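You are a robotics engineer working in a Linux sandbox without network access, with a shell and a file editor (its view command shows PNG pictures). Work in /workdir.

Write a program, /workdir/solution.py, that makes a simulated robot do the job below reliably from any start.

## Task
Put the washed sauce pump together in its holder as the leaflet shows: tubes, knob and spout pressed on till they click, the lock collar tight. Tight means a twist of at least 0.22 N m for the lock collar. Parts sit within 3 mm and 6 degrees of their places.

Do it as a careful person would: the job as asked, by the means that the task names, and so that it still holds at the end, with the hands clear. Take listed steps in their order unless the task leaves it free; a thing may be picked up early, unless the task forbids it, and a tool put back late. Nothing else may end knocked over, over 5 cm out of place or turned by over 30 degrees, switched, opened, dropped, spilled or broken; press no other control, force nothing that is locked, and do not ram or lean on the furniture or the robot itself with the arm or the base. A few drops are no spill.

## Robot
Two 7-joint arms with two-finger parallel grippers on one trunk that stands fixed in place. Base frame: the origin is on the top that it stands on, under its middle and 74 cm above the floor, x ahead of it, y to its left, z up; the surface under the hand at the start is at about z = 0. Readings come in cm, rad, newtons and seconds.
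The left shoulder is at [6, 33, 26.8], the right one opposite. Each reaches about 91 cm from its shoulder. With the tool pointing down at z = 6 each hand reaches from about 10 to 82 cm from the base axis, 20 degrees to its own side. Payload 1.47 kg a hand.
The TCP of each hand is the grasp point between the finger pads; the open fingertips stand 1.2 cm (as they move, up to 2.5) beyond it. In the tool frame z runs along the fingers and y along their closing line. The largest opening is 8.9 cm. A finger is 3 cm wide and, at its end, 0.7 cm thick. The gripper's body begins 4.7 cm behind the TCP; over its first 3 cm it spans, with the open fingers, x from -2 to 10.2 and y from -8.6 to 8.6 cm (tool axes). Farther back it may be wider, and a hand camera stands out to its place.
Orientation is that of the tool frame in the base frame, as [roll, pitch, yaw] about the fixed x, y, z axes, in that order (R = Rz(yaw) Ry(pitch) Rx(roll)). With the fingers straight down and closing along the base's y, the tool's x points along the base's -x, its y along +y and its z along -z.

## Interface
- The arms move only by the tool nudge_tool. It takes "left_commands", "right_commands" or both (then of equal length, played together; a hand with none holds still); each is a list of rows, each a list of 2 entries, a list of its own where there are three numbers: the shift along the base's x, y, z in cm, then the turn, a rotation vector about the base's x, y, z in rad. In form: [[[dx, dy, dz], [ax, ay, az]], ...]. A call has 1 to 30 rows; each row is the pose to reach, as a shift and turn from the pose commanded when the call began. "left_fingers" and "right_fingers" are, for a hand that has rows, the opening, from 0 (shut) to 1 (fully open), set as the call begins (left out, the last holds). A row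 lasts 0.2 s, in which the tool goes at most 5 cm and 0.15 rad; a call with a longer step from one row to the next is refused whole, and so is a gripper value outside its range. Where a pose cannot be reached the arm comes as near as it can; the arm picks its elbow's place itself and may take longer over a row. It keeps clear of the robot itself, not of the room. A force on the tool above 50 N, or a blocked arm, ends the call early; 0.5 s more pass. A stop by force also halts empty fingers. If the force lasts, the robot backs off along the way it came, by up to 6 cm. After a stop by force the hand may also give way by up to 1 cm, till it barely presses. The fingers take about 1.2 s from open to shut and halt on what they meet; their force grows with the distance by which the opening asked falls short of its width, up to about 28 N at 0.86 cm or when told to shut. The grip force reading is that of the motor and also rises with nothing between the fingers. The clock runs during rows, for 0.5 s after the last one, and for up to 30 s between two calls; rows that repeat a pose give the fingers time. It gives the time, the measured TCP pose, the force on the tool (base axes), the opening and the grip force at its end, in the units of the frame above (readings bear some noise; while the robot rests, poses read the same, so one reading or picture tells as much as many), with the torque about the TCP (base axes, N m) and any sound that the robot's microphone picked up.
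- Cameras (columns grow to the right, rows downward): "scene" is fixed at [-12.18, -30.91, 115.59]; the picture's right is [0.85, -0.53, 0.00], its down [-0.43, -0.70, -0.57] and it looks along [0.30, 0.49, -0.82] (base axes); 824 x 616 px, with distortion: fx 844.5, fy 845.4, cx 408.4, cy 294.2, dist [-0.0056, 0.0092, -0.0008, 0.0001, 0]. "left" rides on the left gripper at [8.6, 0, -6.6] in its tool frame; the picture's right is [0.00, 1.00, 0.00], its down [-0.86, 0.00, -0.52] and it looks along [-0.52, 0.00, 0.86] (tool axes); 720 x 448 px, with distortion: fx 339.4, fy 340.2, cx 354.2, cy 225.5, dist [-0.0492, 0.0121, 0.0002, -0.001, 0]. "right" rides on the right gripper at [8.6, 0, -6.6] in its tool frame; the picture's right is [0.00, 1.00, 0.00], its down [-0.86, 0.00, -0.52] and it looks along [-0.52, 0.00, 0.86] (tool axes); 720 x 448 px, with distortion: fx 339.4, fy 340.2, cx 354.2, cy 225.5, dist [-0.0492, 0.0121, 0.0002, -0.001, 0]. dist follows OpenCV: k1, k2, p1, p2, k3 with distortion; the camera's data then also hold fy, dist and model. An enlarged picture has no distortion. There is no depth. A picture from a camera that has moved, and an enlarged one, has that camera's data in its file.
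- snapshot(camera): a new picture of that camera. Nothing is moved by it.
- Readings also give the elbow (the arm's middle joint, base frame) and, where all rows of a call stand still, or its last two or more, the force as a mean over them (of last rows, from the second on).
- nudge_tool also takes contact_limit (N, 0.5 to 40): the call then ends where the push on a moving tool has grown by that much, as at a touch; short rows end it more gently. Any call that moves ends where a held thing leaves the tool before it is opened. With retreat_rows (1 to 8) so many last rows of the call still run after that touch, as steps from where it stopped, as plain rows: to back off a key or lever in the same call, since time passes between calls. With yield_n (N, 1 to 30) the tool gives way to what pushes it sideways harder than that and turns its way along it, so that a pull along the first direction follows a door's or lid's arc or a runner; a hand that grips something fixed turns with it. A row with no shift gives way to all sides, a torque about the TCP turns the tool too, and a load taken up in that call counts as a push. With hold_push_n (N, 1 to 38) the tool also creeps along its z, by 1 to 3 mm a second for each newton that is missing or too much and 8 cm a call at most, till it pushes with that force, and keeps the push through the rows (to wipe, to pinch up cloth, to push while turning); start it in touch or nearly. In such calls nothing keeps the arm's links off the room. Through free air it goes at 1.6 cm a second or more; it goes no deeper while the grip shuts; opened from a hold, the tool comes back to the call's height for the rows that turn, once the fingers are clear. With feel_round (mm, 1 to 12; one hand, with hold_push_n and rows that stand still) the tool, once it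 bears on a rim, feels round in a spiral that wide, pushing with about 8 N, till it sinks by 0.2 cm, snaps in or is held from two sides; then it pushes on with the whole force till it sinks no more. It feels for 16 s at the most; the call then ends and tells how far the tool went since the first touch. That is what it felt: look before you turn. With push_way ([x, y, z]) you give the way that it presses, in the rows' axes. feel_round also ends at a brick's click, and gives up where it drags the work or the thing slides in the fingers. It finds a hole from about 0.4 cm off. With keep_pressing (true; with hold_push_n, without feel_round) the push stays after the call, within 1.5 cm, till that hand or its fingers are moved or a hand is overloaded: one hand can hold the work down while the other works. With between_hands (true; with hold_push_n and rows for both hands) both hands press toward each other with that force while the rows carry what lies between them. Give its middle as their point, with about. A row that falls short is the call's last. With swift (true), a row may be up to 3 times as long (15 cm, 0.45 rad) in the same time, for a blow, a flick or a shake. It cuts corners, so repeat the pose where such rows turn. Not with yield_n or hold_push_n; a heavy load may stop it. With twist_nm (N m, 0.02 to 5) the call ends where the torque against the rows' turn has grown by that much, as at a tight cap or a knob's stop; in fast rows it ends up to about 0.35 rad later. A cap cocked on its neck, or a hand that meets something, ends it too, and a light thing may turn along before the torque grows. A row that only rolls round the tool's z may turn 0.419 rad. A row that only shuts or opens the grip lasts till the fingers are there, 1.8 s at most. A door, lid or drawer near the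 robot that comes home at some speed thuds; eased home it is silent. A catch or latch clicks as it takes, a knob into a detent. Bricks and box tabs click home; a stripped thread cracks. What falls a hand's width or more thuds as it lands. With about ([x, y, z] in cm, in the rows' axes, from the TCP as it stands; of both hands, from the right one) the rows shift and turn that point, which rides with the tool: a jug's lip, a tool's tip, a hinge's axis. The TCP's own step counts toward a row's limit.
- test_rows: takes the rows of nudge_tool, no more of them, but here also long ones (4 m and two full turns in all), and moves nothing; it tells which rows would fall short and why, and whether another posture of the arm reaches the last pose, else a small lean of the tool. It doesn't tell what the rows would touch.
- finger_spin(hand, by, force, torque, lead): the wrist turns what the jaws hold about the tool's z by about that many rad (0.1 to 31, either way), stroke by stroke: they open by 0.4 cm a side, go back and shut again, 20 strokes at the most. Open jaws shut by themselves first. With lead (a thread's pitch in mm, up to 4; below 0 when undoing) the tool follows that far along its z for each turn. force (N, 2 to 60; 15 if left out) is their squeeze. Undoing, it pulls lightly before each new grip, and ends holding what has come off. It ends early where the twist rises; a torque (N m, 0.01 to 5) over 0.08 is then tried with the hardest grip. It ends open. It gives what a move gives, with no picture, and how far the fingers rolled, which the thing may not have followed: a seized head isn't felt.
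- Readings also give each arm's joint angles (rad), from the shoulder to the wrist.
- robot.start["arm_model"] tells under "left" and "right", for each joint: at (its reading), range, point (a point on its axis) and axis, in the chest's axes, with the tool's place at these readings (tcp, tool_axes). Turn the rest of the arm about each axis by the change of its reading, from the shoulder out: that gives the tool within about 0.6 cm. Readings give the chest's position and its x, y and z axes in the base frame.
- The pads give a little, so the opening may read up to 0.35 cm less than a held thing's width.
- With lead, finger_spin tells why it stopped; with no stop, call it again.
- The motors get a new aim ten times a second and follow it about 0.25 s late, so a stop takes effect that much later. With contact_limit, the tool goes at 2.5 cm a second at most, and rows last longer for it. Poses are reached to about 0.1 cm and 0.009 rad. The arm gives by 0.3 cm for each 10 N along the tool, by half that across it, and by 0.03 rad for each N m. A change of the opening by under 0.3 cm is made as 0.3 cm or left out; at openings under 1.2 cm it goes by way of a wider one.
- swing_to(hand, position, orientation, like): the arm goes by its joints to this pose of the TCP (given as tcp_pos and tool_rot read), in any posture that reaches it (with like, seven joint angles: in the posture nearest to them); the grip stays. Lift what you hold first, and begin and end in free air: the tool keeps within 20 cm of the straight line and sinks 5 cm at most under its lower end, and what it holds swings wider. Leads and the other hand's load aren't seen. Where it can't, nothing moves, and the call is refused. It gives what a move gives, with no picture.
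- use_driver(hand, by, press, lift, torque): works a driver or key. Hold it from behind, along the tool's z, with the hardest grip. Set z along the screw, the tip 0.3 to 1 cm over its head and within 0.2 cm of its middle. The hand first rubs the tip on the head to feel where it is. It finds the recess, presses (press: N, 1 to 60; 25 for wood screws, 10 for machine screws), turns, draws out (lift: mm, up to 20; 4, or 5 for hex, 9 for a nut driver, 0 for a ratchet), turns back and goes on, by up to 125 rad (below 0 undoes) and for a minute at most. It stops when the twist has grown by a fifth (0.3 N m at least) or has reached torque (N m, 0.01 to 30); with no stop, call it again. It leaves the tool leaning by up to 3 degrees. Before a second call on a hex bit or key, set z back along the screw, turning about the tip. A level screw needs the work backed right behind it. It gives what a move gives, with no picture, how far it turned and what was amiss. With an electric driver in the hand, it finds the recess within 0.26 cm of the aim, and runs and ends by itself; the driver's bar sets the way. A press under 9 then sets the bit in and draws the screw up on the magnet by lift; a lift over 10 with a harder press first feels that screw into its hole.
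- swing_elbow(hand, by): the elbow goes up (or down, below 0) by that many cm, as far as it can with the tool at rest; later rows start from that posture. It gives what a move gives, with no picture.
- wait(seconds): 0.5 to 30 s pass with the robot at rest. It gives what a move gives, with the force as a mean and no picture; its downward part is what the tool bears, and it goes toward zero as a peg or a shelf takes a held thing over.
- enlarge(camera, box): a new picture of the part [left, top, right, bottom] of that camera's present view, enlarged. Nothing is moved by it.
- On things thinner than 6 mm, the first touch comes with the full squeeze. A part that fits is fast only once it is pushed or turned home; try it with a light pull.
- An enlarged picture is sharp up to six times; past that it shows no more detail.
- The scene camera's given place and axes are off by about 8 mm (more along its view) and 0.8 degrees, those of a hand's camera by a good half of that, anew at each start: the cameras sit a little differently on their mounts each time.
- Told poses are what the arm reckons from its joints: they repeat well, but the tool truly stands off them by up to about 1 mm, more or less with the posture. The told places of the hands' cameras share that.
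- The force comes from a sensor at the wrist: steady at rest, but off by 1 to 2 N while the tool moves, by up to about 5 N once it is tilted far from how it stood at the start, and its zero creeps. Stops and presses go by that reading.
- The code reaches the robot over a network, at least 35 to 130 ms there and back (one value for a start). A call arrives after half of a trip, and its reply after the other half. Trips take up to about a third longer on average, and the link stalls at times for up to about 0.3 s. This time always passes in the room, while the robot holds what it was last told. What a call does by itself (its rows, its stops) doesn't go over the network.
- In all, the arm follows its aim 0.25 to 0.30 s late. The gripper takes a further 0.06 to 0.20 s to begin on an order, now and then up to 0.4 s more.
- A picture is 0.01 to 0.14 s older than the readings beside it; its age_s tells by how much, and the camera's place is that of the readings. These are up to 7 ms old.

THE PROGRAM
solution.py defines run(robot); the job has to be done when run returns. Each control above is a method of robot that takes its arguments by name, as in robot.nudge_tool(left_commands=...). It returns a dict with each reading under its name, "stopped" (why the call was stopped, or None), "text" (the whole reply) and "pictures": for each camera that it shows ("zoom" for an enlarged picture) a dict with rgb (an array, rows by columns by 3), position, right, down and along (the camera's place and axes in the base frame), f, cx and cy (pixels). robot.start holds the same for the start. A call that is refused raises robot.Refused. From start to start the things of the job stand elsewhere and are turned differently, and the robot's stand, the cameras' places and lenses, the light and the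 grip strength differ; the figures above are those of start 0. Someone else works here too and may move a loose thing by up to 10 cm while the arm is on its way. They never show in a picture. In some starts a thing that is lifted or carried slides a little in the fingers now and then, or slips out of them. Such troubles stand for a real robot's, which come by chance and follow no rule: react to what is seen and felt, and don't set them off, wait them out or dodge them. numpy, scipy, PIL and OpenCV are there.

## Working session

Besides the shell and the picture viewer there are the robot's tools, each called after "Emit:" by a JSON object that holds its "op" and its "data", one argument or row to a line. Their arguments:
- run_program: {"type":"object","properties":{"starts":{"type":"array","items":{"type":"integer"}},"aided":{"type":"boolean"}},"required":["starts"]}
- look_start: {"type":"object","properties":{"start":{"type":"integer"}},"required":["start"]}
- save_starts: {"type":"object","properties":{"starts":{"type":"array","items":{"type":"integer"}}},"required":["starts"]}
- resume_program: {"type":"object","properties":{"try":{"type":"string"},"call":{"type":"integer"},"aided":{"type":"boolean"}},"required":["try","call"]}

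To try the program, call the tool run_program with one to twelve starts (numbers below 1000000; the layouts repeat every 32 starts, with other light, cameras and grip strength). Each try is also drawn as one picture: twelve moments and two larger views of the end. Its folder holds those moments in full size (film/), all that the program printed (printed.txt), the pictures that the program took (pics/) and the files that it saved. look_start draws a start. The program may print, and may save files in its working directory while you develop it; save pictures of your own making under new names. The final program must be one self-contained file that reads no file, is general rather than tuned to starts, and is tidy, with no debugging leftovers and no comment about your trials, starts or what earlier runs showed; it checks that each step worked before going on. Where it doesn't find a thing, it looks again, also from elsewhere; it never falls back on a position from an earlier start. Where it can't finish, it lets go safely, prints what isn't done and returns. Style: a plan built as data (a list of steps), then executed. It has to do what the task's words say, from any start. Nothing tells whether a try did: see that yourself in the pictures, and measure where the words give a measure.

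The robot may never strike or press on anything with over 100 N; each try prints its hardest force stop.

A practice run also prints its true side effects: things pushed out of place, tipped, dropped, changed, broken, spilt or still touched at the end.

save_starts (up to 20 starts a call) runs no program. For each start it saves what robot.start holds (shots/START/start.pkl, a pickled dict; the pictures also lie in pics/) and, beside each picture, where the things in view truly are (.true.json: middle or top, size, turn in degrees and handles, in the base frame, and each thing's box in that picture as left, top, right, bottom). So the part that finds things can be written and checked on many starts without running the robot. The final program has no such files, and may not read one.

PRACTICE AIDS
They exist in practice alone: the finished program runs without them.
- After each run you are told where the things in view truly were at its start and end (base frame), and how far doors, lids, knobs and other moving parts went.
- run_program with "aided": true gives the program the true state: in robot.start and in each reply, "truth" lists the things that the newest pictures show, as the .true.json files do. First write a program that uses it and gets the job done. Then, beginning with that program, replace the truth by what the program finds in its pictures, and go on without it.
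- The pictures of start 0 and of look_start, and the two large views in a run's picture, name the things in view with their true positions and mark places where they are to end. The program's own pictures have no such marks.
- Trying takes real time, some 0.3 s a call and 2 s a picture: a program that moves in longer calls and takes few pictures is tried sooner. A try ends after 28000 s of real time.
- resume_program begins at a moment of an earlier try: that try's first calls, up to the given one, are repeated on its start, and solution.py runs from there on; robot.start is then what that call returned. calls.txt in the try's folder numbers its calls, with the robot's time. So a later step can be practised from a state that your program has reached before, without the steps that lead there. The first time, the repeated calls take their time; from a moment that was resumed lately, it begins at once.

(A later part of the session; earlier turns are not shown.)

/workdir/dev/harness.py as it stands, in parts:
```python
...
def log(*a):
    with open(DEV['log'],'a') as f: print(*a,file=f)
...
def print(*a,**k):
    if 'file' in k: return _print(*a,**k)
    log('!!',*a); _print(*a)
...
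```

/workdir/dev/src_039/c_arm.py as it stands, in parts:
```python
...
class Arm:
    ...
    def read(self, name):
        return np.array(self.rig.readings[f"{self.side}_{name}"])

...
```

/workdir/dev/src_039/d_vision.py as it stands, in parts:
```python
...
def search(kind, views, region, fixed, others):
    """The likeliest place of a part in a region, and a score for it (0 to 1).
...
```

Emit:
{"op": "resume_program", "data": {
  "try": "039_start207",
  "call": 281,
  "aided": true
}}

```text
start 207: the program ran to its end; ended at 535 s after 74 calls; force stops 1, the hardest at 51 N; side effects: none; picture: runs/040_start207/film.png
truly, at the start (base frame, cm): valve ball middle [38.4, 65.8, 0.7], turned 77.0 degrees; return spring middle [16.7, 28.3, 2.3], turned 108.0 degrees; plunger middle [25.4, 37.1, 1.0], turned 133.0 degrees; pump cover middle [47.2, 37.3, 1.3], turned -88.0 degrees; portion ring middle [11.4, 10.0, 0.6], turned 80.0 degrees; portion ring middle [36.4, 18.6, 0.6], turned 5.0 degrees; pump barrel middle [35.7, 32.8, 2.0], turned -173.0 degrees; outlet tube middle [44.5, 47.5, 6.8], turned -90.0 degrees; lock collar middle [23.5, 12.9, 0.9], turned 133.0 degrees; red knob middle [18.7, -3.1, 1.5], turned -113.0 degrees; swivel spout middle [41.4, 7.6, 1.6], turned 161.0 degrees; grey wash jet middle [45.0, -11.5, 1.8], turned -90.0 degrees; brass rinse nozzle middle [40.0, -11.5, 1.8], turned -90.0 degrees; brass rinse nozzle middle [45.0, -16.5, 1.8], turned -90.0 degrees; grey wash jet middle [40.0, -16.5, 1.8], turned -90.0 degrees; sauce pump leaflet middle [61.4, 31.5, 13.3], turned -90.0 degrees
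truly, at the end (base frame, cm): valve ball middle [30.1, 28.5, 3.3], turned -49.0 degrees; return spring middle [37.0, 1.3, 2.3], turned 174.0 degrees; plunger middle [42.6, 66.5, 5.0], turned 142.0 degrees; pump cover middle [14.0, 59.5, 0.4], turned -92.0 degrees; portion ring middle [11.4, 10.0, 0.6], turned 80.0 degrees; portion ring middle [36.4, 18.6, 0.6], turned 5.0 degrees; pump barrel middle [30.0, 33.4, 7.6], turned 125.0 degrees; outlet tube middle [44.1, 19.1, 6.0], turned -33.0 degrees; lock collar middle [23.5, 12.9, 0.9], turned 133.0 degrees; red knob middle [18.7, -3.1, 1.5], turned -113.0 degrees; swivel spout middle [41.4, 7.6, 1.6], turned 161.0 degrees; valve foot middle [30.0, 31.4, 2.3], turned -90.0 degrees; sauce pump leaflet middle [61.4, 31.5, 13.3], turned -90.0 degrees
```

```bash
cd /workdir; cut -c1-200 runs/040_start207/log.txt | grep -v "snapshot\|enlarge\|  fit"
```

```text
2 t450 nul 1 fingers=0.63 p 29.94 33.59 16.5 r -3.138 -0.017 -1.568 F -0.3 0.2 0.0 M -0.04 -0.02 -0.01 w 5.63  
3 t451 nul 1  p 29.94 33.59 16.5 r -3.138 -0.017 -1.568 F -0.3 0.1 0.1 M -0.04 -0.02 -0.01 w 5.63  
MEASURE first [29.93 33.7   2.57] [-0.19  1.03]
  TRUTH first barrel [30.0, 33.6, 7.6] y124 t2 | foot [30.0, 31.5, 2.3] y-90 t0
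7 t454 nul 1  p 29.94 33.86 16.0 r 3.137 0.0 -1.569 F 0.1 0.0 0.2 M -0.01 0.03 0.0 w 5.63  
8 t456 nul 8 limit=4 p 29.95 33.85 13.05 r 3.135 0.0 -1.569 F -0.2 0.2 0.2 M -0.04 -0.01 0.0 w 5.63  
9 t457 nul 1 fingers=0.29 p 29.96 33.85 13.06 r 3.136 0.0 -1.569 F 0.3 0.1 0.3 M -0.05 -0.04 0.0 w 3.61  
10 t458 nul 3  p 29.94 33.78 13.04 r 3.138 0.007 -1.569 F -0.1 0.1 0.1 M -0.04 0.12 0.01 w 3.61  
11 t460 nul 3  p 29.97 33.66 13.06 r 3.136 0.021 -1.567 F -0.4 0.4 0.3 M -0.04 0.03 0.02 w 3.61  
12 t461 nul 3  p 29.99 33.52 13.05 r 3.136 0.035 -1.567 F -0.3 0.4 0.0 M -0.04 0.0 -0.01 w 3.61  
13 t462 nul 1 fingers=0.56 p 29.99 33.51 13.05 r 3.136 0.035 -1.567 F -0.2 0.3 -0.1 M -0.05 -0.01 0.0 w 5.04  
14 t463 nul 1  p 29.93 33.5 16.05 r 3.138 0.035 -1.567 F -0.2 0.4 0.1 M -0.08 -0.02 0.0 w 5.04  
15 t464 nul 1 fingers=0.63 p 29.96 33.56 16.04 r 3.136 0.035 -1.569 F -0.5 0.3 0.0 M -0.06 -0.06 0.0 w 5.63  
16 t465 nul 1  p 29.96 33.64 16.5 r -3.14 -0.021 -1.567 F -0.4 0.2 -0.1 M -0.05 -0.04 -0.01 w 5.63  
MEASURE after dy -0.3 [29.94 33.75  2.57] [-0.26 -0.8 ]
  TRUTH after dy -0.3 barrel [30.0, 33.5, 7.6] y124 t0 | foot [30.0, 31.5, 2.3] y-90 t0
20 t468 nul 1  p 29.95 33.94 15.96 r 3.135 -0.002 -1.569 F -0.2 0.2 0.0 M -0.04 0.0 0.01 w 5.63  
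21 t470 nul 8 limit=4 p 30.01 33.93 13.02 r 3.136 -0.002 -1.569 F -0.3 0.2 0.0 M -0.05 -0.04 0.0 w 5.63  
22 t472 nul 1 fingers=0.29 p 30.01 33.93 13.02 r 3.136 -0.002 -1.569 F 0.0 0.4 0.2 M -0.06 -0.04 0.01 w 3.61  
23 t474 nul 3  p 29.96 33.87 13.03 r 3.141 0.005 -1.569 F 0.2 1.2 0.1 M -0.06 -0.03 0.03 w 3.61  
24 t475 nul 3  p 29.96 33.69 13.05 r -3.141 0.021 -1.569 F 0.0 2.4 0.0 M -0.08 0.0 0.0 w 3.61  
25 t476 nul 3  p 29.97 33.57 13.03 r 3.14 0.031 -1.569 F -0.5 2.5 0.5 M -0.08 0.0 0.0 w 3.61  
26 t477 nul 3  p 29.96 33.49 13.05 r 3.138 0.044 -1.568 F -0.9 3.5 0.4 M -0.09 -0.05 -0.02 w 3.61  
27 t479 nul 3  p 29.98 33.38 13.07 r 3.138 0.056 -1.568 F -0.7 3.2 0.4 M -0.06 -0.03 -0.01 w 3.61  
28 t480 nul 3  p 29.97 33.31 13.08 r 3.14 0.065 -1.567 F -1.3 4.0 0.8 M -0.05 0.04 -0.03 w 3.61  
29 t481 nul 1 fingers=0.56 p 29.97 33.21 13.03 r 3.14 0.065 -1.567 F -0.5 0.4 -0.3 M -0.07 -0.06 -0.01 w 5.04  
30 t482 nul 1  p 29.93 33.23 16.03 r -3.141 0.065 -1.567 F -0.5 0.4 0.2 M -0.08 -0.03 -0.02 w 5.04  
31 t483 nul 1 fingers=0.63 p 29.92 33.23 16.06 r -3.141 0.065 -1.567 F -0.2 0.3 -0.2 M -0.05 0.0 -0.01 w 5.63  
32 t484 nul 1  p 29.94 33.72 16.5 r 3.141 -0.017 -1.571 F -0.4 0.2 -0.1 M -0.05 -0.05 -0.01 w 5.63  
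MEASURE after dy -0.6 [29.95 33.63  2.6 ] [-0.21 -1.75]
  TRUTH after dy -0.6 barrel [30.0, 33.2, 7.6] y125 t3 | foot [30.0, 31.4, 2.3] y-90 t0
36 t486 nul 1  p 30.0 33.92 16.11 r 3.139 -0.003 -1.569 F -0.4 0.2 0.1 M -0.04 -0.04 0.0 w 5.63  
37 t489 nul 8 limit=4 p 29.98 33.95 12.97 r 3.139 -0.003 -1.569 F -0.2 0.4 0.2 M -0.08 -0.01 0.0 w 5.63  
38 t490 nul 1 fingers=0.29 p 29.99 33.97 13.1 r 3.139 -0.003 -1.569 F -0.5 0.5 0.4 M -0.06 -0.02 0.01 w 3.61  
39 t492 nul 3  p 30.0 34.0 13.09 r 3.14 -0.014 -1.571 F -1.0 0.8 2.7 M -0.04 0.03 -0.04 w 3.61  
40 t493 nul 3  p 29.97 34.15 13.06 r -3.141 -0.028 -1.571 F -0.2 -0.2 0.1 M -0.08 -0.05 0.01 w 3.61  
41 t494 nul 3  p 29.99 34.27 13.06 r 3.138 -0.037 -1.571 F -0.5 0.2 0.0 M -0.07 -0.04 -0.01 w 3.61  
42 t496 nul 3  p 29.95 34.33 13.04 r -3.14 -0.049 -1.571 F -0.3 0.2 0.3 M 0.01 -0.1 -0.02 w 3.56  
43 t497 nul 1 fingers=0.56 p 29.95 34.33 13.03 r -3.14 -0.049 -1.571 F -0.3 0.2 0.2 M -0.04 -0.02 -0.01 w 5.04  
44 t498 nul 1  p 29.96 34.38 16.03 r -3.138 -0.047 -1.571 F -0.5 0.2 0.0 M -0.03 -0.04 0.0 w 5.04  
45 t499 nul 1 fingers=0.63 p 29.97 34.38 16.05 r -3.14 -0.049 -1.571 F -0.1 0.1 0.0 M -0.02 0.01 0.0 w 5.63  
46 t500 nul 1  p 30.02 33.66 16.55 r 3.141 -0.019 -1.571 F -0.2 0.2 -0.1 M -0.06 -0.01 0.0 w 5.63  
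MEASURE after dy 0.4 [29.94 33.69  2.58] [-0.21 -1.75]
  TRUTH after dy 0.4 barrel [30.0, 33.4, 7.6] y125 t1 | foot [30.0, 31.5, 2.3] y-90 t0
50 t503 nul 1 fingers=0.29 p 30.02 33.67 16.52 r 3.141 -0.019 -1.571 F -0.2 0.2 -0.2 M -0.05 0.0 0.0 w 2.64  
51 t504 nul 2  p 29.94 33.72 16.86 r -3.141 -0.003 -1.571 F -0.4 0.4 0.0 M -0.08 -0.04 -0.01 w 2.64  
52 t505 nul 1  p 29.93 33.72 16.72 r 3.14 -0.003 -1.571 F -0.4 0.0 -0.1 M -0.03 -0.03 -0.01 w 2.64  
53 t508 nul 12 limit=3 p 29.96 33.65 15.08 r 3.14 -0.003 -1.571 F -0.5 0.4 0.5 M -0.03 -0.05 0.0 w 2.64 row 11: touch 
54 t509 nul 3  p 30.0 33.65 15.07 r 3.14 -0.003 -1.571 F -1.5 0.2 4.6 M -0.05 0.03 0.0 w 2.68  
55 t510 nul 3  p 30.04 33.74 15.04 r -3.141 -0.003 -1.571 F -1.7 0.1 8.4 M -0.01 0.09 -0.01 w 2.68  
56 t511 nul 3  p 30.02 33.7 15.03 r -3.14 -0.003 -1.569 F -1.5 0.9 12.5 M -0.01 0.13 -0.01 w 2.68  
57 t514 nul 3  p 29.9 33.76 15.03 r -3.14 0.001 -1.571 F -2.8 1.5 14.9 M -0.07 0.21 0.02 w 2.29  
58 t515 nul 3  p 29.89 33.77 15.03 r 3.142 0.001 -1.569 F -5.6 2.0 20.4 M 0.03 0.28 -0.05 w 2.2  
59 t518 nul 3  p 29.85 33.76 14.93 r -3.14 0.0 -1.569 F -4.4 4.3 20.9 M 0.07 0.25 -0.16 w 2.68  
60 t520 nul 3  p 29.79 33.8 14.96 r -3.14 0.0 -1.567 F -5.7 1.3 28.0 M -0.05 0.29 -0.08 w 2.44  
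61 t521 nul 3  p 29.73 33.81 14.94 r -3.131 -0.002 -1.565 F -4.3 -1.0 30.8 M -0.1 0.17 -0.11 w 2.49  
62 t522 nul 3  p 29.7 33.8 14.93 r -3.128 -0.002 -1.566 F -3.7 1.0 32.0 M -0.06 0.1 -0.11 w 2.49  
63 t523 nul 3  p 29.68 33.81 14.92 r -3.124 -0.004 -1.566 F -3.9 -1.3 35.8 M -0.1 0.09 -0.1 w 2.53  
64 t525 nul 3  p 29.63 33.81 14.91 r -3.115 -0.002 -1.565 F -2.1 0.3 38.9 M -0.08 -0.08 -0.13 w 2.55  
65 t526 nul 3  p 29.6 33.82 14.9 r -3.108 -0.005 -1.566 F -2.0 -2.3 42.4 M -0.12 -0.17 -0.12 w 2.55  
66 t527 nul 3  p 29.45 33.83 14.96 r -3.11 -0.004 -1.568 F -1.4 -1.1 2.3 M -0.05 -0.07 -0.01 w 2.55 row 3: the force on the tool passed its limit at 51 N (the readings ar 
67 t529 nul 1  p 29.46 33.8 14.97 r -3.107 -0.007 -1.566 F -0.6 0.3 0.0 M -0.06 -0.06 -0.01 w 2.6  
68 t530 nul 1  p 29.45 33.77 16.51 r -3.107 -0.007 -1.566 F -0.2 0.4 0.1 M -0.07 0.0 -0.01 w 2.6  
69 t531 nul 1 fingers=0.56 p 29.45 33.77 16.51 r -3.107 -0.007 -1.566 F -0.2 0.3 0.1 M -0.07 0.0 -0.01 w 4.99  
70 t532 nul 1 fingers=0.63 p 29.45 33.77 16.5 r -3.107 -0.007 -1.567 F -0.2 0.4 0.2 M -0.07 0.0 -0.01 w 5.61  
71 t534 nul 1  p 29.85 33.59 16.49 r -3.136 -0.015 -1.566 F -0.2 0.3 0.1 M -0.05 0.0 0.0 w 5.61  
MEASURE after press [29.99 33.66  2.57] [-0.01 -0.64]
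  TRUTH after press barrel [30.0, 33.4, 7.6] y125 t0 | foot [30.0, 31.4, 2.3] y-90 t0
```

```bash
cd /workdir; cat > /tmp/c.py <<'E'
import sys,re,numpy as np
for d in sys.argv[1:]:
    L=open(d+'/log.txt').read().splitlines(); step=''; o=[]
    for i,l in enumerate(L):
        if l.startswith('=='): step=l.split(' call')[0][3:]
        if step=='slide_on cover':
            if 'LINEUP' in l: m=re.search(r'targets \[(.*?)\] \[(.*?)\]',l); o.append('dy%+.2f'%(float(m[2].split()[1])-float(m[1].split()[1])))
            if 'RIM' in l: o.append('rim')
            if 'LOWER' in l:
                z0=float(re.search(r' p \S+ \S+ (\S+)',L[i-1])[1]); h=float(l.split()[4]); o.append(f'{l.split()[2]} h{h:.2f}')
                for x in L[i+1:i+15]:
                    if 'fingers=' in x: o.append('end%.2f'%(h+float(re.search(r' p \S+ \S+ (\S+)',x)[1])-z0)); break
                o.append('M max %.2f'%max(abs(float(re.search(r' M (\S+)',x)[1])) for x in L[max(i-12,0):i] if ' M ' in x))
            if 'shown cover' in l and any('True' in a for a in o): o.append(l.split()[2])
    if o: print(d[-3:],*o)
E
python /tmp/c.py runs/02[2-4]_* runs/030_* runs/031_* runs/039_*
```

```text
171 dy+0.19 True h-0.02 end-0.02 M max 0.10 0.77
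173 dy-0.01 True h-0.04 end-0.06 M max 0.06 0.77
175 dy+0.19 True h0.94 end0.12 M max 0.11 0.56
176 dy+0.13 True h0.04 end0.18 M max 0.08 0.76
177 dy+0.04 True h-0.01 end-0.02 M max 0.07 0.76
178 dy+0.00 True h-0.08 end-0.07 M max 0.08 0.75
179 dy-0.30 True h0.01 end0.00 M max 0.15 0.78
180 dy+0.01 True h0.42 end0.13 M max 0.05 0.76
181 dy-0.34 True h0.72 end-0.02 M max 0.16 0.62
182 dy+0.00 True h-0.12 end-0.13 M max 0.12 0.74
183 dy-0.04 True h0.05 end0.05 M max 0.15 0.63
184 dy+0.07 True h-0.09 end-0.09 M max 0.06 0.73
185 dy-0.21 True h0.89 end0.14 M max 0.17 0.77
186 dy-0.14 True h0.91 end0.01 M max 0.17 0.77
187 dy+0.15 rim True h-0.10 end-0.11 M max 0.10 0.71
189 dy+0.08 True h0.98 end-0.12 M max 0.14 0.76
190 dy-0.15 True h0.79 end0.02 M max 0.10 0.70
191 dy-0.06 True h0.05 end0.04 M max 0.10 0.77
220 dy-0.05 True h-0.06 end-0.07 M max 0.13 0.76
192 dy-0.13 True h0.00 end-0.01 M max 0.14 0.63
193 dy+0.09 True h-0.05 end-0.06 M max 0.06 0.76
194 dy+0.02 True h-0.10 end-0.11 M max 0.06 0.74
195 dy+0.01 rim True h-0.10 end-0.11 M max 0.08 0.68
196 dy-0.07 rim True h0.97 end0.02 M max 0.13 0.64
198 dy+0.16 True h0.92 end0.04 M max 0.11 0.78
199 dy-0.01 True h-0.05 end-0.06 M max 0.06 0.76
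201 dy+0.08 True h0.68 end-0.01 M max 0.05 0.80
202 dy-0.01 True h0.70 end0.03 M max 0.04 0.74
203 dy-0.34 True h0.91 end0.06 M max 0.28 0.77
204 dy-0.10 True h-0.07 end-0.08 M max 0.09 0.77
205 dy+0.07 True h-0.08 end-0.08 M max 0.04 0.60
206 dy+0.07 True h0.73 end0.04 M max 0.09 0.76
207 dy+0.30 True h0.86 end0.81 M max 0.29 0.25 0.41
208 dy-0.16 True h0.84 end0.04 M max 0.12 0.79
209 dy+0.11 True h0.81 end-0.01 M max 0.21 0.76
229 dy+0.17 rim True h0.82 end-0.08 M max 0.14 0.79
```

View /workdir/runs/039_start210/film.png

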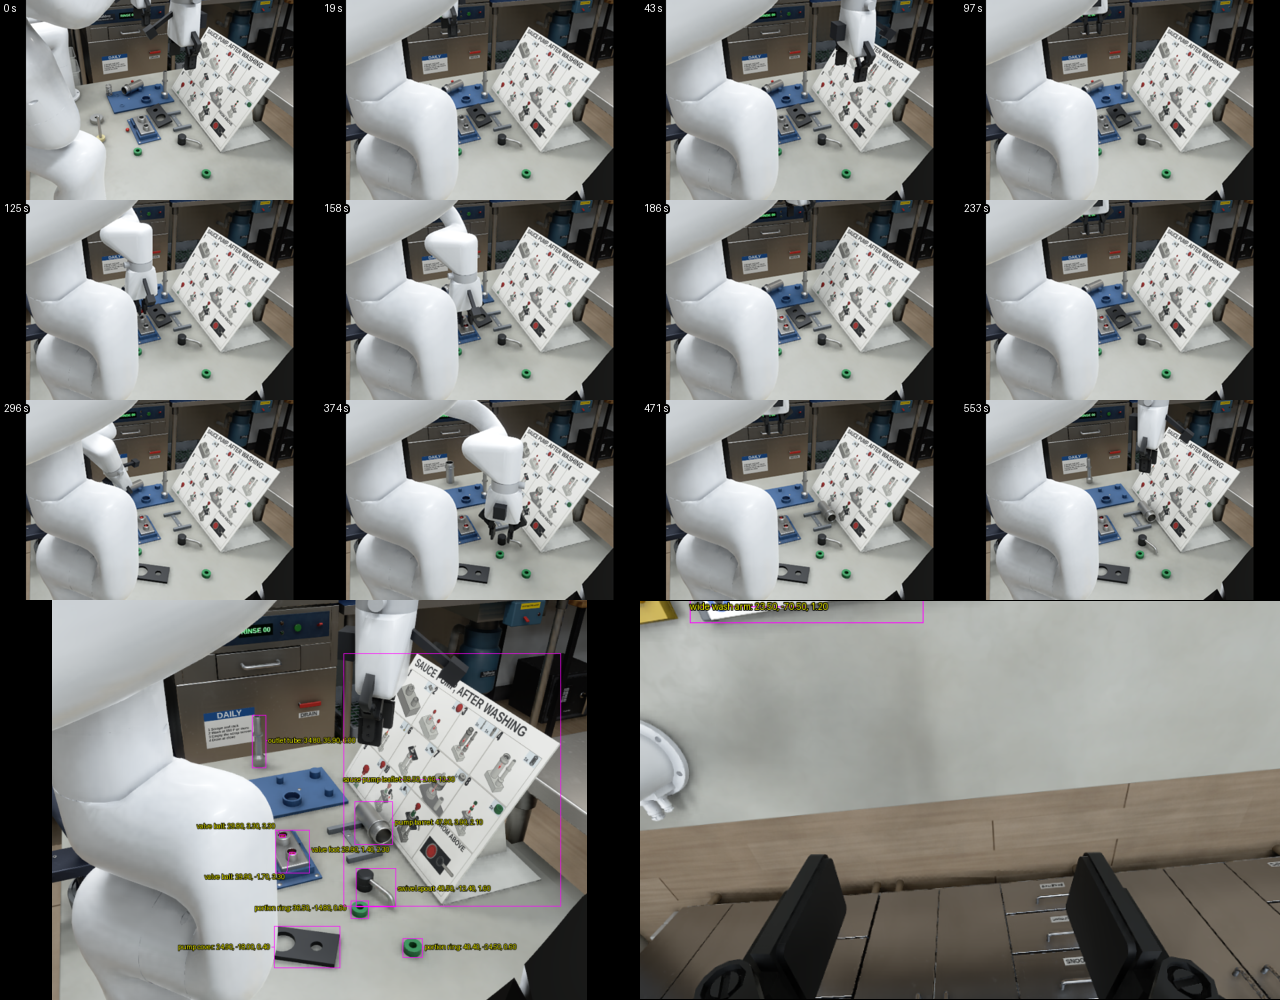

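```bash
cd /workdir; awk '/== press_on barrel/,0' runs/039_start210/log.txt | grep -v "snapshot\|shown\| nul .* 3[01]\.\|swl" | cut -c1-210 | head -70
```

```text
== press_on barrel call 271 cpu 63
272 t377 nul 2  p 36.55 -14.53 14.45 r 3.141 0.037 0.901 F 0.5 0.0 -0.2 M 0.0 0.09 0.0 w 4.17  
273 t378 nul 1 fingers=0.63 p 36.62 -14.55 14.53 r 3.14 0.037 0.901 F 0.5 -0.2 0.0 M 0.03 0.08 -0.01 w 5.57  
275 t383 nul 22  p 35.26 35.99 16.97 r -3.138 0.0 2.356 F 0.5 0.0 0.0 M -0.01 0.09 0.0 w 5.57  
  APPROACH barrel True w 3.6 open 5.6 tilt 0
277 enlarge camera=left box=[216, 107, 494, 280]
  fit barrel q 0.57 moved [ 0.18 -0.05 -0.32] [ 0.5  0.7 -0.1] at [35.5  35.91  4.63] lean 0.8 err [ 0.2  -0.19 -0.37] tilt 0
  fit barrel q 0.56 moved [ 0.05 -0.01  0.  ] [-0.2  0.1  0. ] at [35.45 36.    4.98] lean 0.8 err [ 0.15 -0.1  -0.02] tilt 0
  fit barrel q 0.52 moved [ 0.03 -0.03  0.  ] [ 0.   0.  -0.1] at [35.48 35.97  4.95] lean 0.0 err [ 0.18 -0.13 -0.05] tilt 0
278 t387 nul 2 limit=4 p 35.43 36.01 12.96 r -3.136 -0.002 2.355 F 0.5 -0.1 0.3 M 0.01 0.09 0.0 w 5.57  
279 t389 nul 7 limit=4 p 35.38 36.06 10.47 r -3.136 0.0 2.355 F 0.5 0.0 0.1 M -0.01 0.08 0.01 w 5.57  
280 t390 nul 1 fingers=0.29 p 35.43 36.03 10.46 r -3.138 0.0 2.355 F 0.2 -0.3 0.5 M 0.01 0.09 0.0 w 3.61  
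282 enlarge camera=left box=[126, 135, 583, 418]
  fit barrel q 0.54 moved [-0.06  0.02 -0.  ] [ 0.4  0.5 -0.1] at [35.46 35.98  4.96] lean 0.7 err [ 0.16 -0.12 -0.04] tilt 0
283 t393 nul 2  p 35.43 36.0 12.99 r -3.137 0.0 2.356 F 0.5 -0.1 -1.3 M 0.01 0.09 -0.01 w 3.61  
284 test left left hand would fall short: row 14, 15, 16, 17, 18, 19 (row 14: the arm would meet the robot's body; short by 0.8 cm and 2.077 rad; another posture of the arm reaches the last pose)
286 t397 nul 17  p 35.44 35.99 38.02 r -3.138 -0.002 2.356 F 0.6 0.0 -1.4 M -0.01 0.1 0.0 w 3.61  
!! press on (barrel): the barrel left the fingers
== press_on barrel call 287 cpu 64
288 t401 nul 1  p 35.22 14.8 41.29 r -3.129 -0.002 -0.304 F 0.6 0.1 0.1 M -0.02 0.1 0.0 w 2.55  
289 t403 nul 1 fingers=1.0 p 35.23 14.8 41.3 r -3.129 -0.002 -0.304 F 0.5 0.1 0.1 M -0.03 0.08 0.0 w 8.88  
306 t420 nul 3  p 24.74 1.54 29.97 r 3.138 0.0 -3.14 F 0.5 0.1 0.0 M -0.02 0.09 0.0 w 8.88  
  SEARCH barrel 0.57 [47.96  3.91  2.05] lean 87.0 err [ 0.06  0.01 -0.05] tilt 87
  APPROACH barrel False None
349 t473 nul 7  p 44.62 17.48 18.33 r -3.14 0.002 1.309 F 0.0 -0.1 0.2 M 0.01 0.01 -0.01 w 3.56  
  APPROACH tube False w 1.6 open 3.6 tilt 0
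351 enlarge camera=left box=[213, 109, 494, 284]
  fit tube q 0.78 moved [-0.03 -0.18 -0.06] [-0.5  0.2  0. ] at [44.56 17.34  6.74] lean 0.6 err [ 0.06 -0.16 -0.06] tilt 0
  fit tube q 0.70 moved [0. 0. 0.] [-0.  0.  0.] at [44.56 17.34  6.8 ] lean 0.0 err [ 0.06 -0.16  0.  ] tilt 0
352 t476 nul 2 limit=4 p 44.5 17.3 14.43 r -3.14 0.002 1.307 F 0.5 0.1 0.3 M -0.02 0.09 -0.01 w 3.56  
353 t478 nul 7 limit=4 p 44.53 17.3 11.87 r -3.142 0.002 1.307 F 0.5 -0.2 0.2 M 0.04 0.09 -0.01 w 3.56  
354 t480 nul 1 fingers=0.07 p 44.52 17.31 11.86 r -3.14 0.002 1.309 F 0.1 -0.1 0.4 M 0.04 0.11 -0.01 w 1.6  
355 t481 nul 2  p 44.53 17.33 14.45 r -3.142 0.002 1.309 F 0.5 0.1 -0.5 M -0.01 0.1 -0.02 w 1.6  
357 t486 nul 23  p 34.75 36.23 12.55 r -3.14 -0.002 -1.379 F 0.4 -0.2 -0.6 M 0.03 0.08 -0.01 w 1.6  
359 enlarge camera=left box=[105, 136, 605, 447]
  fit tube q 0.71 moved [ 0.01  0.1  -0.04] [ 0.5 -0.3  0. ] at [34.78 36.07  7.45] lean 0.4 err [-0.02  0.07 -0.05] tilt 1
360 t489 nul 1  p 34.8 36.2 12.29 r 3.138 -0.005 -1.382 F 0.5 -0.1 -0.7 M 0.01 0.1 -0.01 w 1.6  
361 t491 nul 10 limit=2.5 p 34.75 36.21 11.04 r 3.138 -0.005 -1.382 F 0.3 -0.2 0.5 M 0.04 0.13 -0.01 w 1.6 row 8: touch 
362 t492 nul 1 fingers=0.36 p 34.75 36.21 11.04 r 3.138 -0.005 -1.382 F 0.4 -0.3 0.3 M 0.04 0.07 -0.01 w 3.16  
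363 t493 nul 3  p 34.73 36.24 17.53 r 3.14 -0.005 -1.382 F 0.7 -0.1 0.0 M 0.02 0.11 -0.02 w 3.19  
365 enlarge camera=left box=[213, 111, 493, 286]
  fit tube q 0.61 moved [ 0.05 -0.27  0.04] [ 0.  -0.1  0. ] at [34.82 35.95  6.04] lean 0.1 err [0.02 0.05 0.04] tilt 0
  fit tube q 0.61 moved [-0.    0.01  0.  ] [-0.  0.  0.] at [34.82 35.96  6.  ] lean 0.0 err [0.02 0.06 0.  ] tilt 0
  APPROACH barrel False None
366 t497 nul 1 fingers=0.54 p 34.73 36.24 17.52 r 3.138 -0.005 -1.382 F 0.6 -0.1 0.1 M 0.02 0.11 -0.02 w 4.76  
368 t502 nul 21  p 39.79 -9.45 9.8 r 3.14 0.002 -1.288 F 0.7 0.2 0.3 M -0.04 0.11 -0.01 w 4.79  
  APPROACH spout False w 2.8 open 4.8 tilt 0
370 enlarge camera=left box=[128, 35, 512, 274]
  fit spout q 0.71 moved [-0.13  0.02 -0.1 ] [ 0.1 -0.1 -0. ] at [ 41.73 -11.33   1.45] lean 0.1 err [ 0.03  0.07 -0.15] tilt 0
  fit spout q 0.69 moved [ 0.01 -0.01  0.  ] [-0.2 -0.3 -0.2] at [ 41.74 -11.39   1.55] lean 0.4 err [ 0.04  0.01 -0.05] tilt 0
  fit spout q 0.68 moved [-0. -0.  0.] [-0.   0.   0.1] at [ 41.74 -11.39   1.55] lean 0.0 err [ 0.04  0.01 -0.05] tilt 0
371 t506 nul 2 limit=4 p 39.69 -9.47 5.72 r 3.14 0.002 -1.288 F 0.5 0.0 0.1 M 0.0 0.1 -0.01 w 4.76  
372 t508 nul 7 limit=4 p 39.66 -9.46 3.29 r 3.14 0.002 -1.288 F 0.5 0.0 0.3 M 0.02 0.09 -0.01 w 4.76  
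373 t509 nul 1 fingers=0.2 p 39.71 -9.48 3.33 r 3.14 0.002 -1.288 F 0.6 -0.1 0.3 M 0.02 0.09 -0.01 w 2.8  
374 t510 nul 2  p 39.67 -9.46 5.8 r 3.14 0.002 -1.288 F 0.4 -0.2 -0.2 M 0.04 0.09 -0.02 w 2.8  
376 t512 nul 6  p 40.74 -8.32 4.83 r -3.14 0.001 -1.737 F 0.6 -0.2 -0.1 M 0.03 0.12 -0.01 w 2.8  
378 enlarge camera=left box=[0, 45, 595, 415]
  fit spout q 0.41 moved [0.13 0.11 0.1 ] [-1.3 -0.   2.1] at [ 41.21 -11.13   3.17] lean 1.4 err [-0.49 -0.23  0.07] tilt 0
  fit spout q 0.50 moved [ 0.05  0.2  -0.03] [ 0.2 -0.2  0.1] at [ 41.29 -11.01   3.04] lean 0.4 err [-0.41 -0.11 -0.06] tilt 0
  fit spout q 0.54 moved [ 0.08  0.21 -0.03] [ 0.1 -0.2  0.7] at [ 41.49 -10.97   3.04] lean 0.3 err [-0.21 -0.07 -0.06] tilt 0
  fit spout q 0.54 moved [ 0.08  0.21 -0.03] [ 0.2 -0.1  0.7] at [ 41.65 -10.93   3.05] lean 0.3 err [-0.05 -0.03 -0.05] tilt 0
  fit spout q 0.69 moved [ 0.04  0.22 -0.04] [ 0.2 -0.1 -0.2] at [ 41.77 -10.86   3.03] lean 0.3 err [ 0.07  0.04 -0.07] tilt 0
  fit spout q 0.65 moved [-0.1   0.17 -0.07] [ 0.6 -0.  -3.1] at [ 41.79 -10.85   3.  ] lean 0.6 err [ 0.09  0.05 -0.1 ] tilt 0
  fit spout q 0.52 moved [ 0.05  0.22 -0.04] [ 0.2 -0.1  0.1] at [ 42.09 -10.72   3.03] lean 0.3 err [ 0.39  0.18 -0.07] tilt 0
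  fit spout q 0.48 moved [-0.01  0.19 -0.05] [ 0.4 -0.1 -1.3] at [ 42.18 -10.67   3.02] lean 0.4 err [ 0.48  0.23 -0.08] tilt 0
  fit spout q 0.47 moved [-0.02  0.17 -0.05] [ 0.5 -0.1 -1.6] at [ 42.31 -10.6    3.02] lean 0.5 err [ 0.61  0.3  -0.08] tilt 0
379 t515 nul 1  p 40.68 -8.52 4.63 r -3.14 0.001 -1.735 F 0.7 0.0 0.4 M 0.01 0.12 -0.02 w 2.8  
380 t517 nul 10 limit=2.5 p 40.73 -8.54 3.31 r -3.14 0.001 -1.735 F 0.7 0.0 0.5 M 0.0 0.09 -0.01 w 2.8 row 9: touch 
381 t518 nul 1 fingers=0.49 p 40.72 -8.54 3.3 r -3.14 0.001 -1.735 F 0.6 -0.1 0.2 M 0.01 0.1 -0.02 w 4.4  
382 t519 nul 3  p 40.63 -8.45 9.77 r 3.14 -0.004 -1.735 F 0.4 0.0 -0.1 M 0.0 0.07 -0.02 w 4.4  
```

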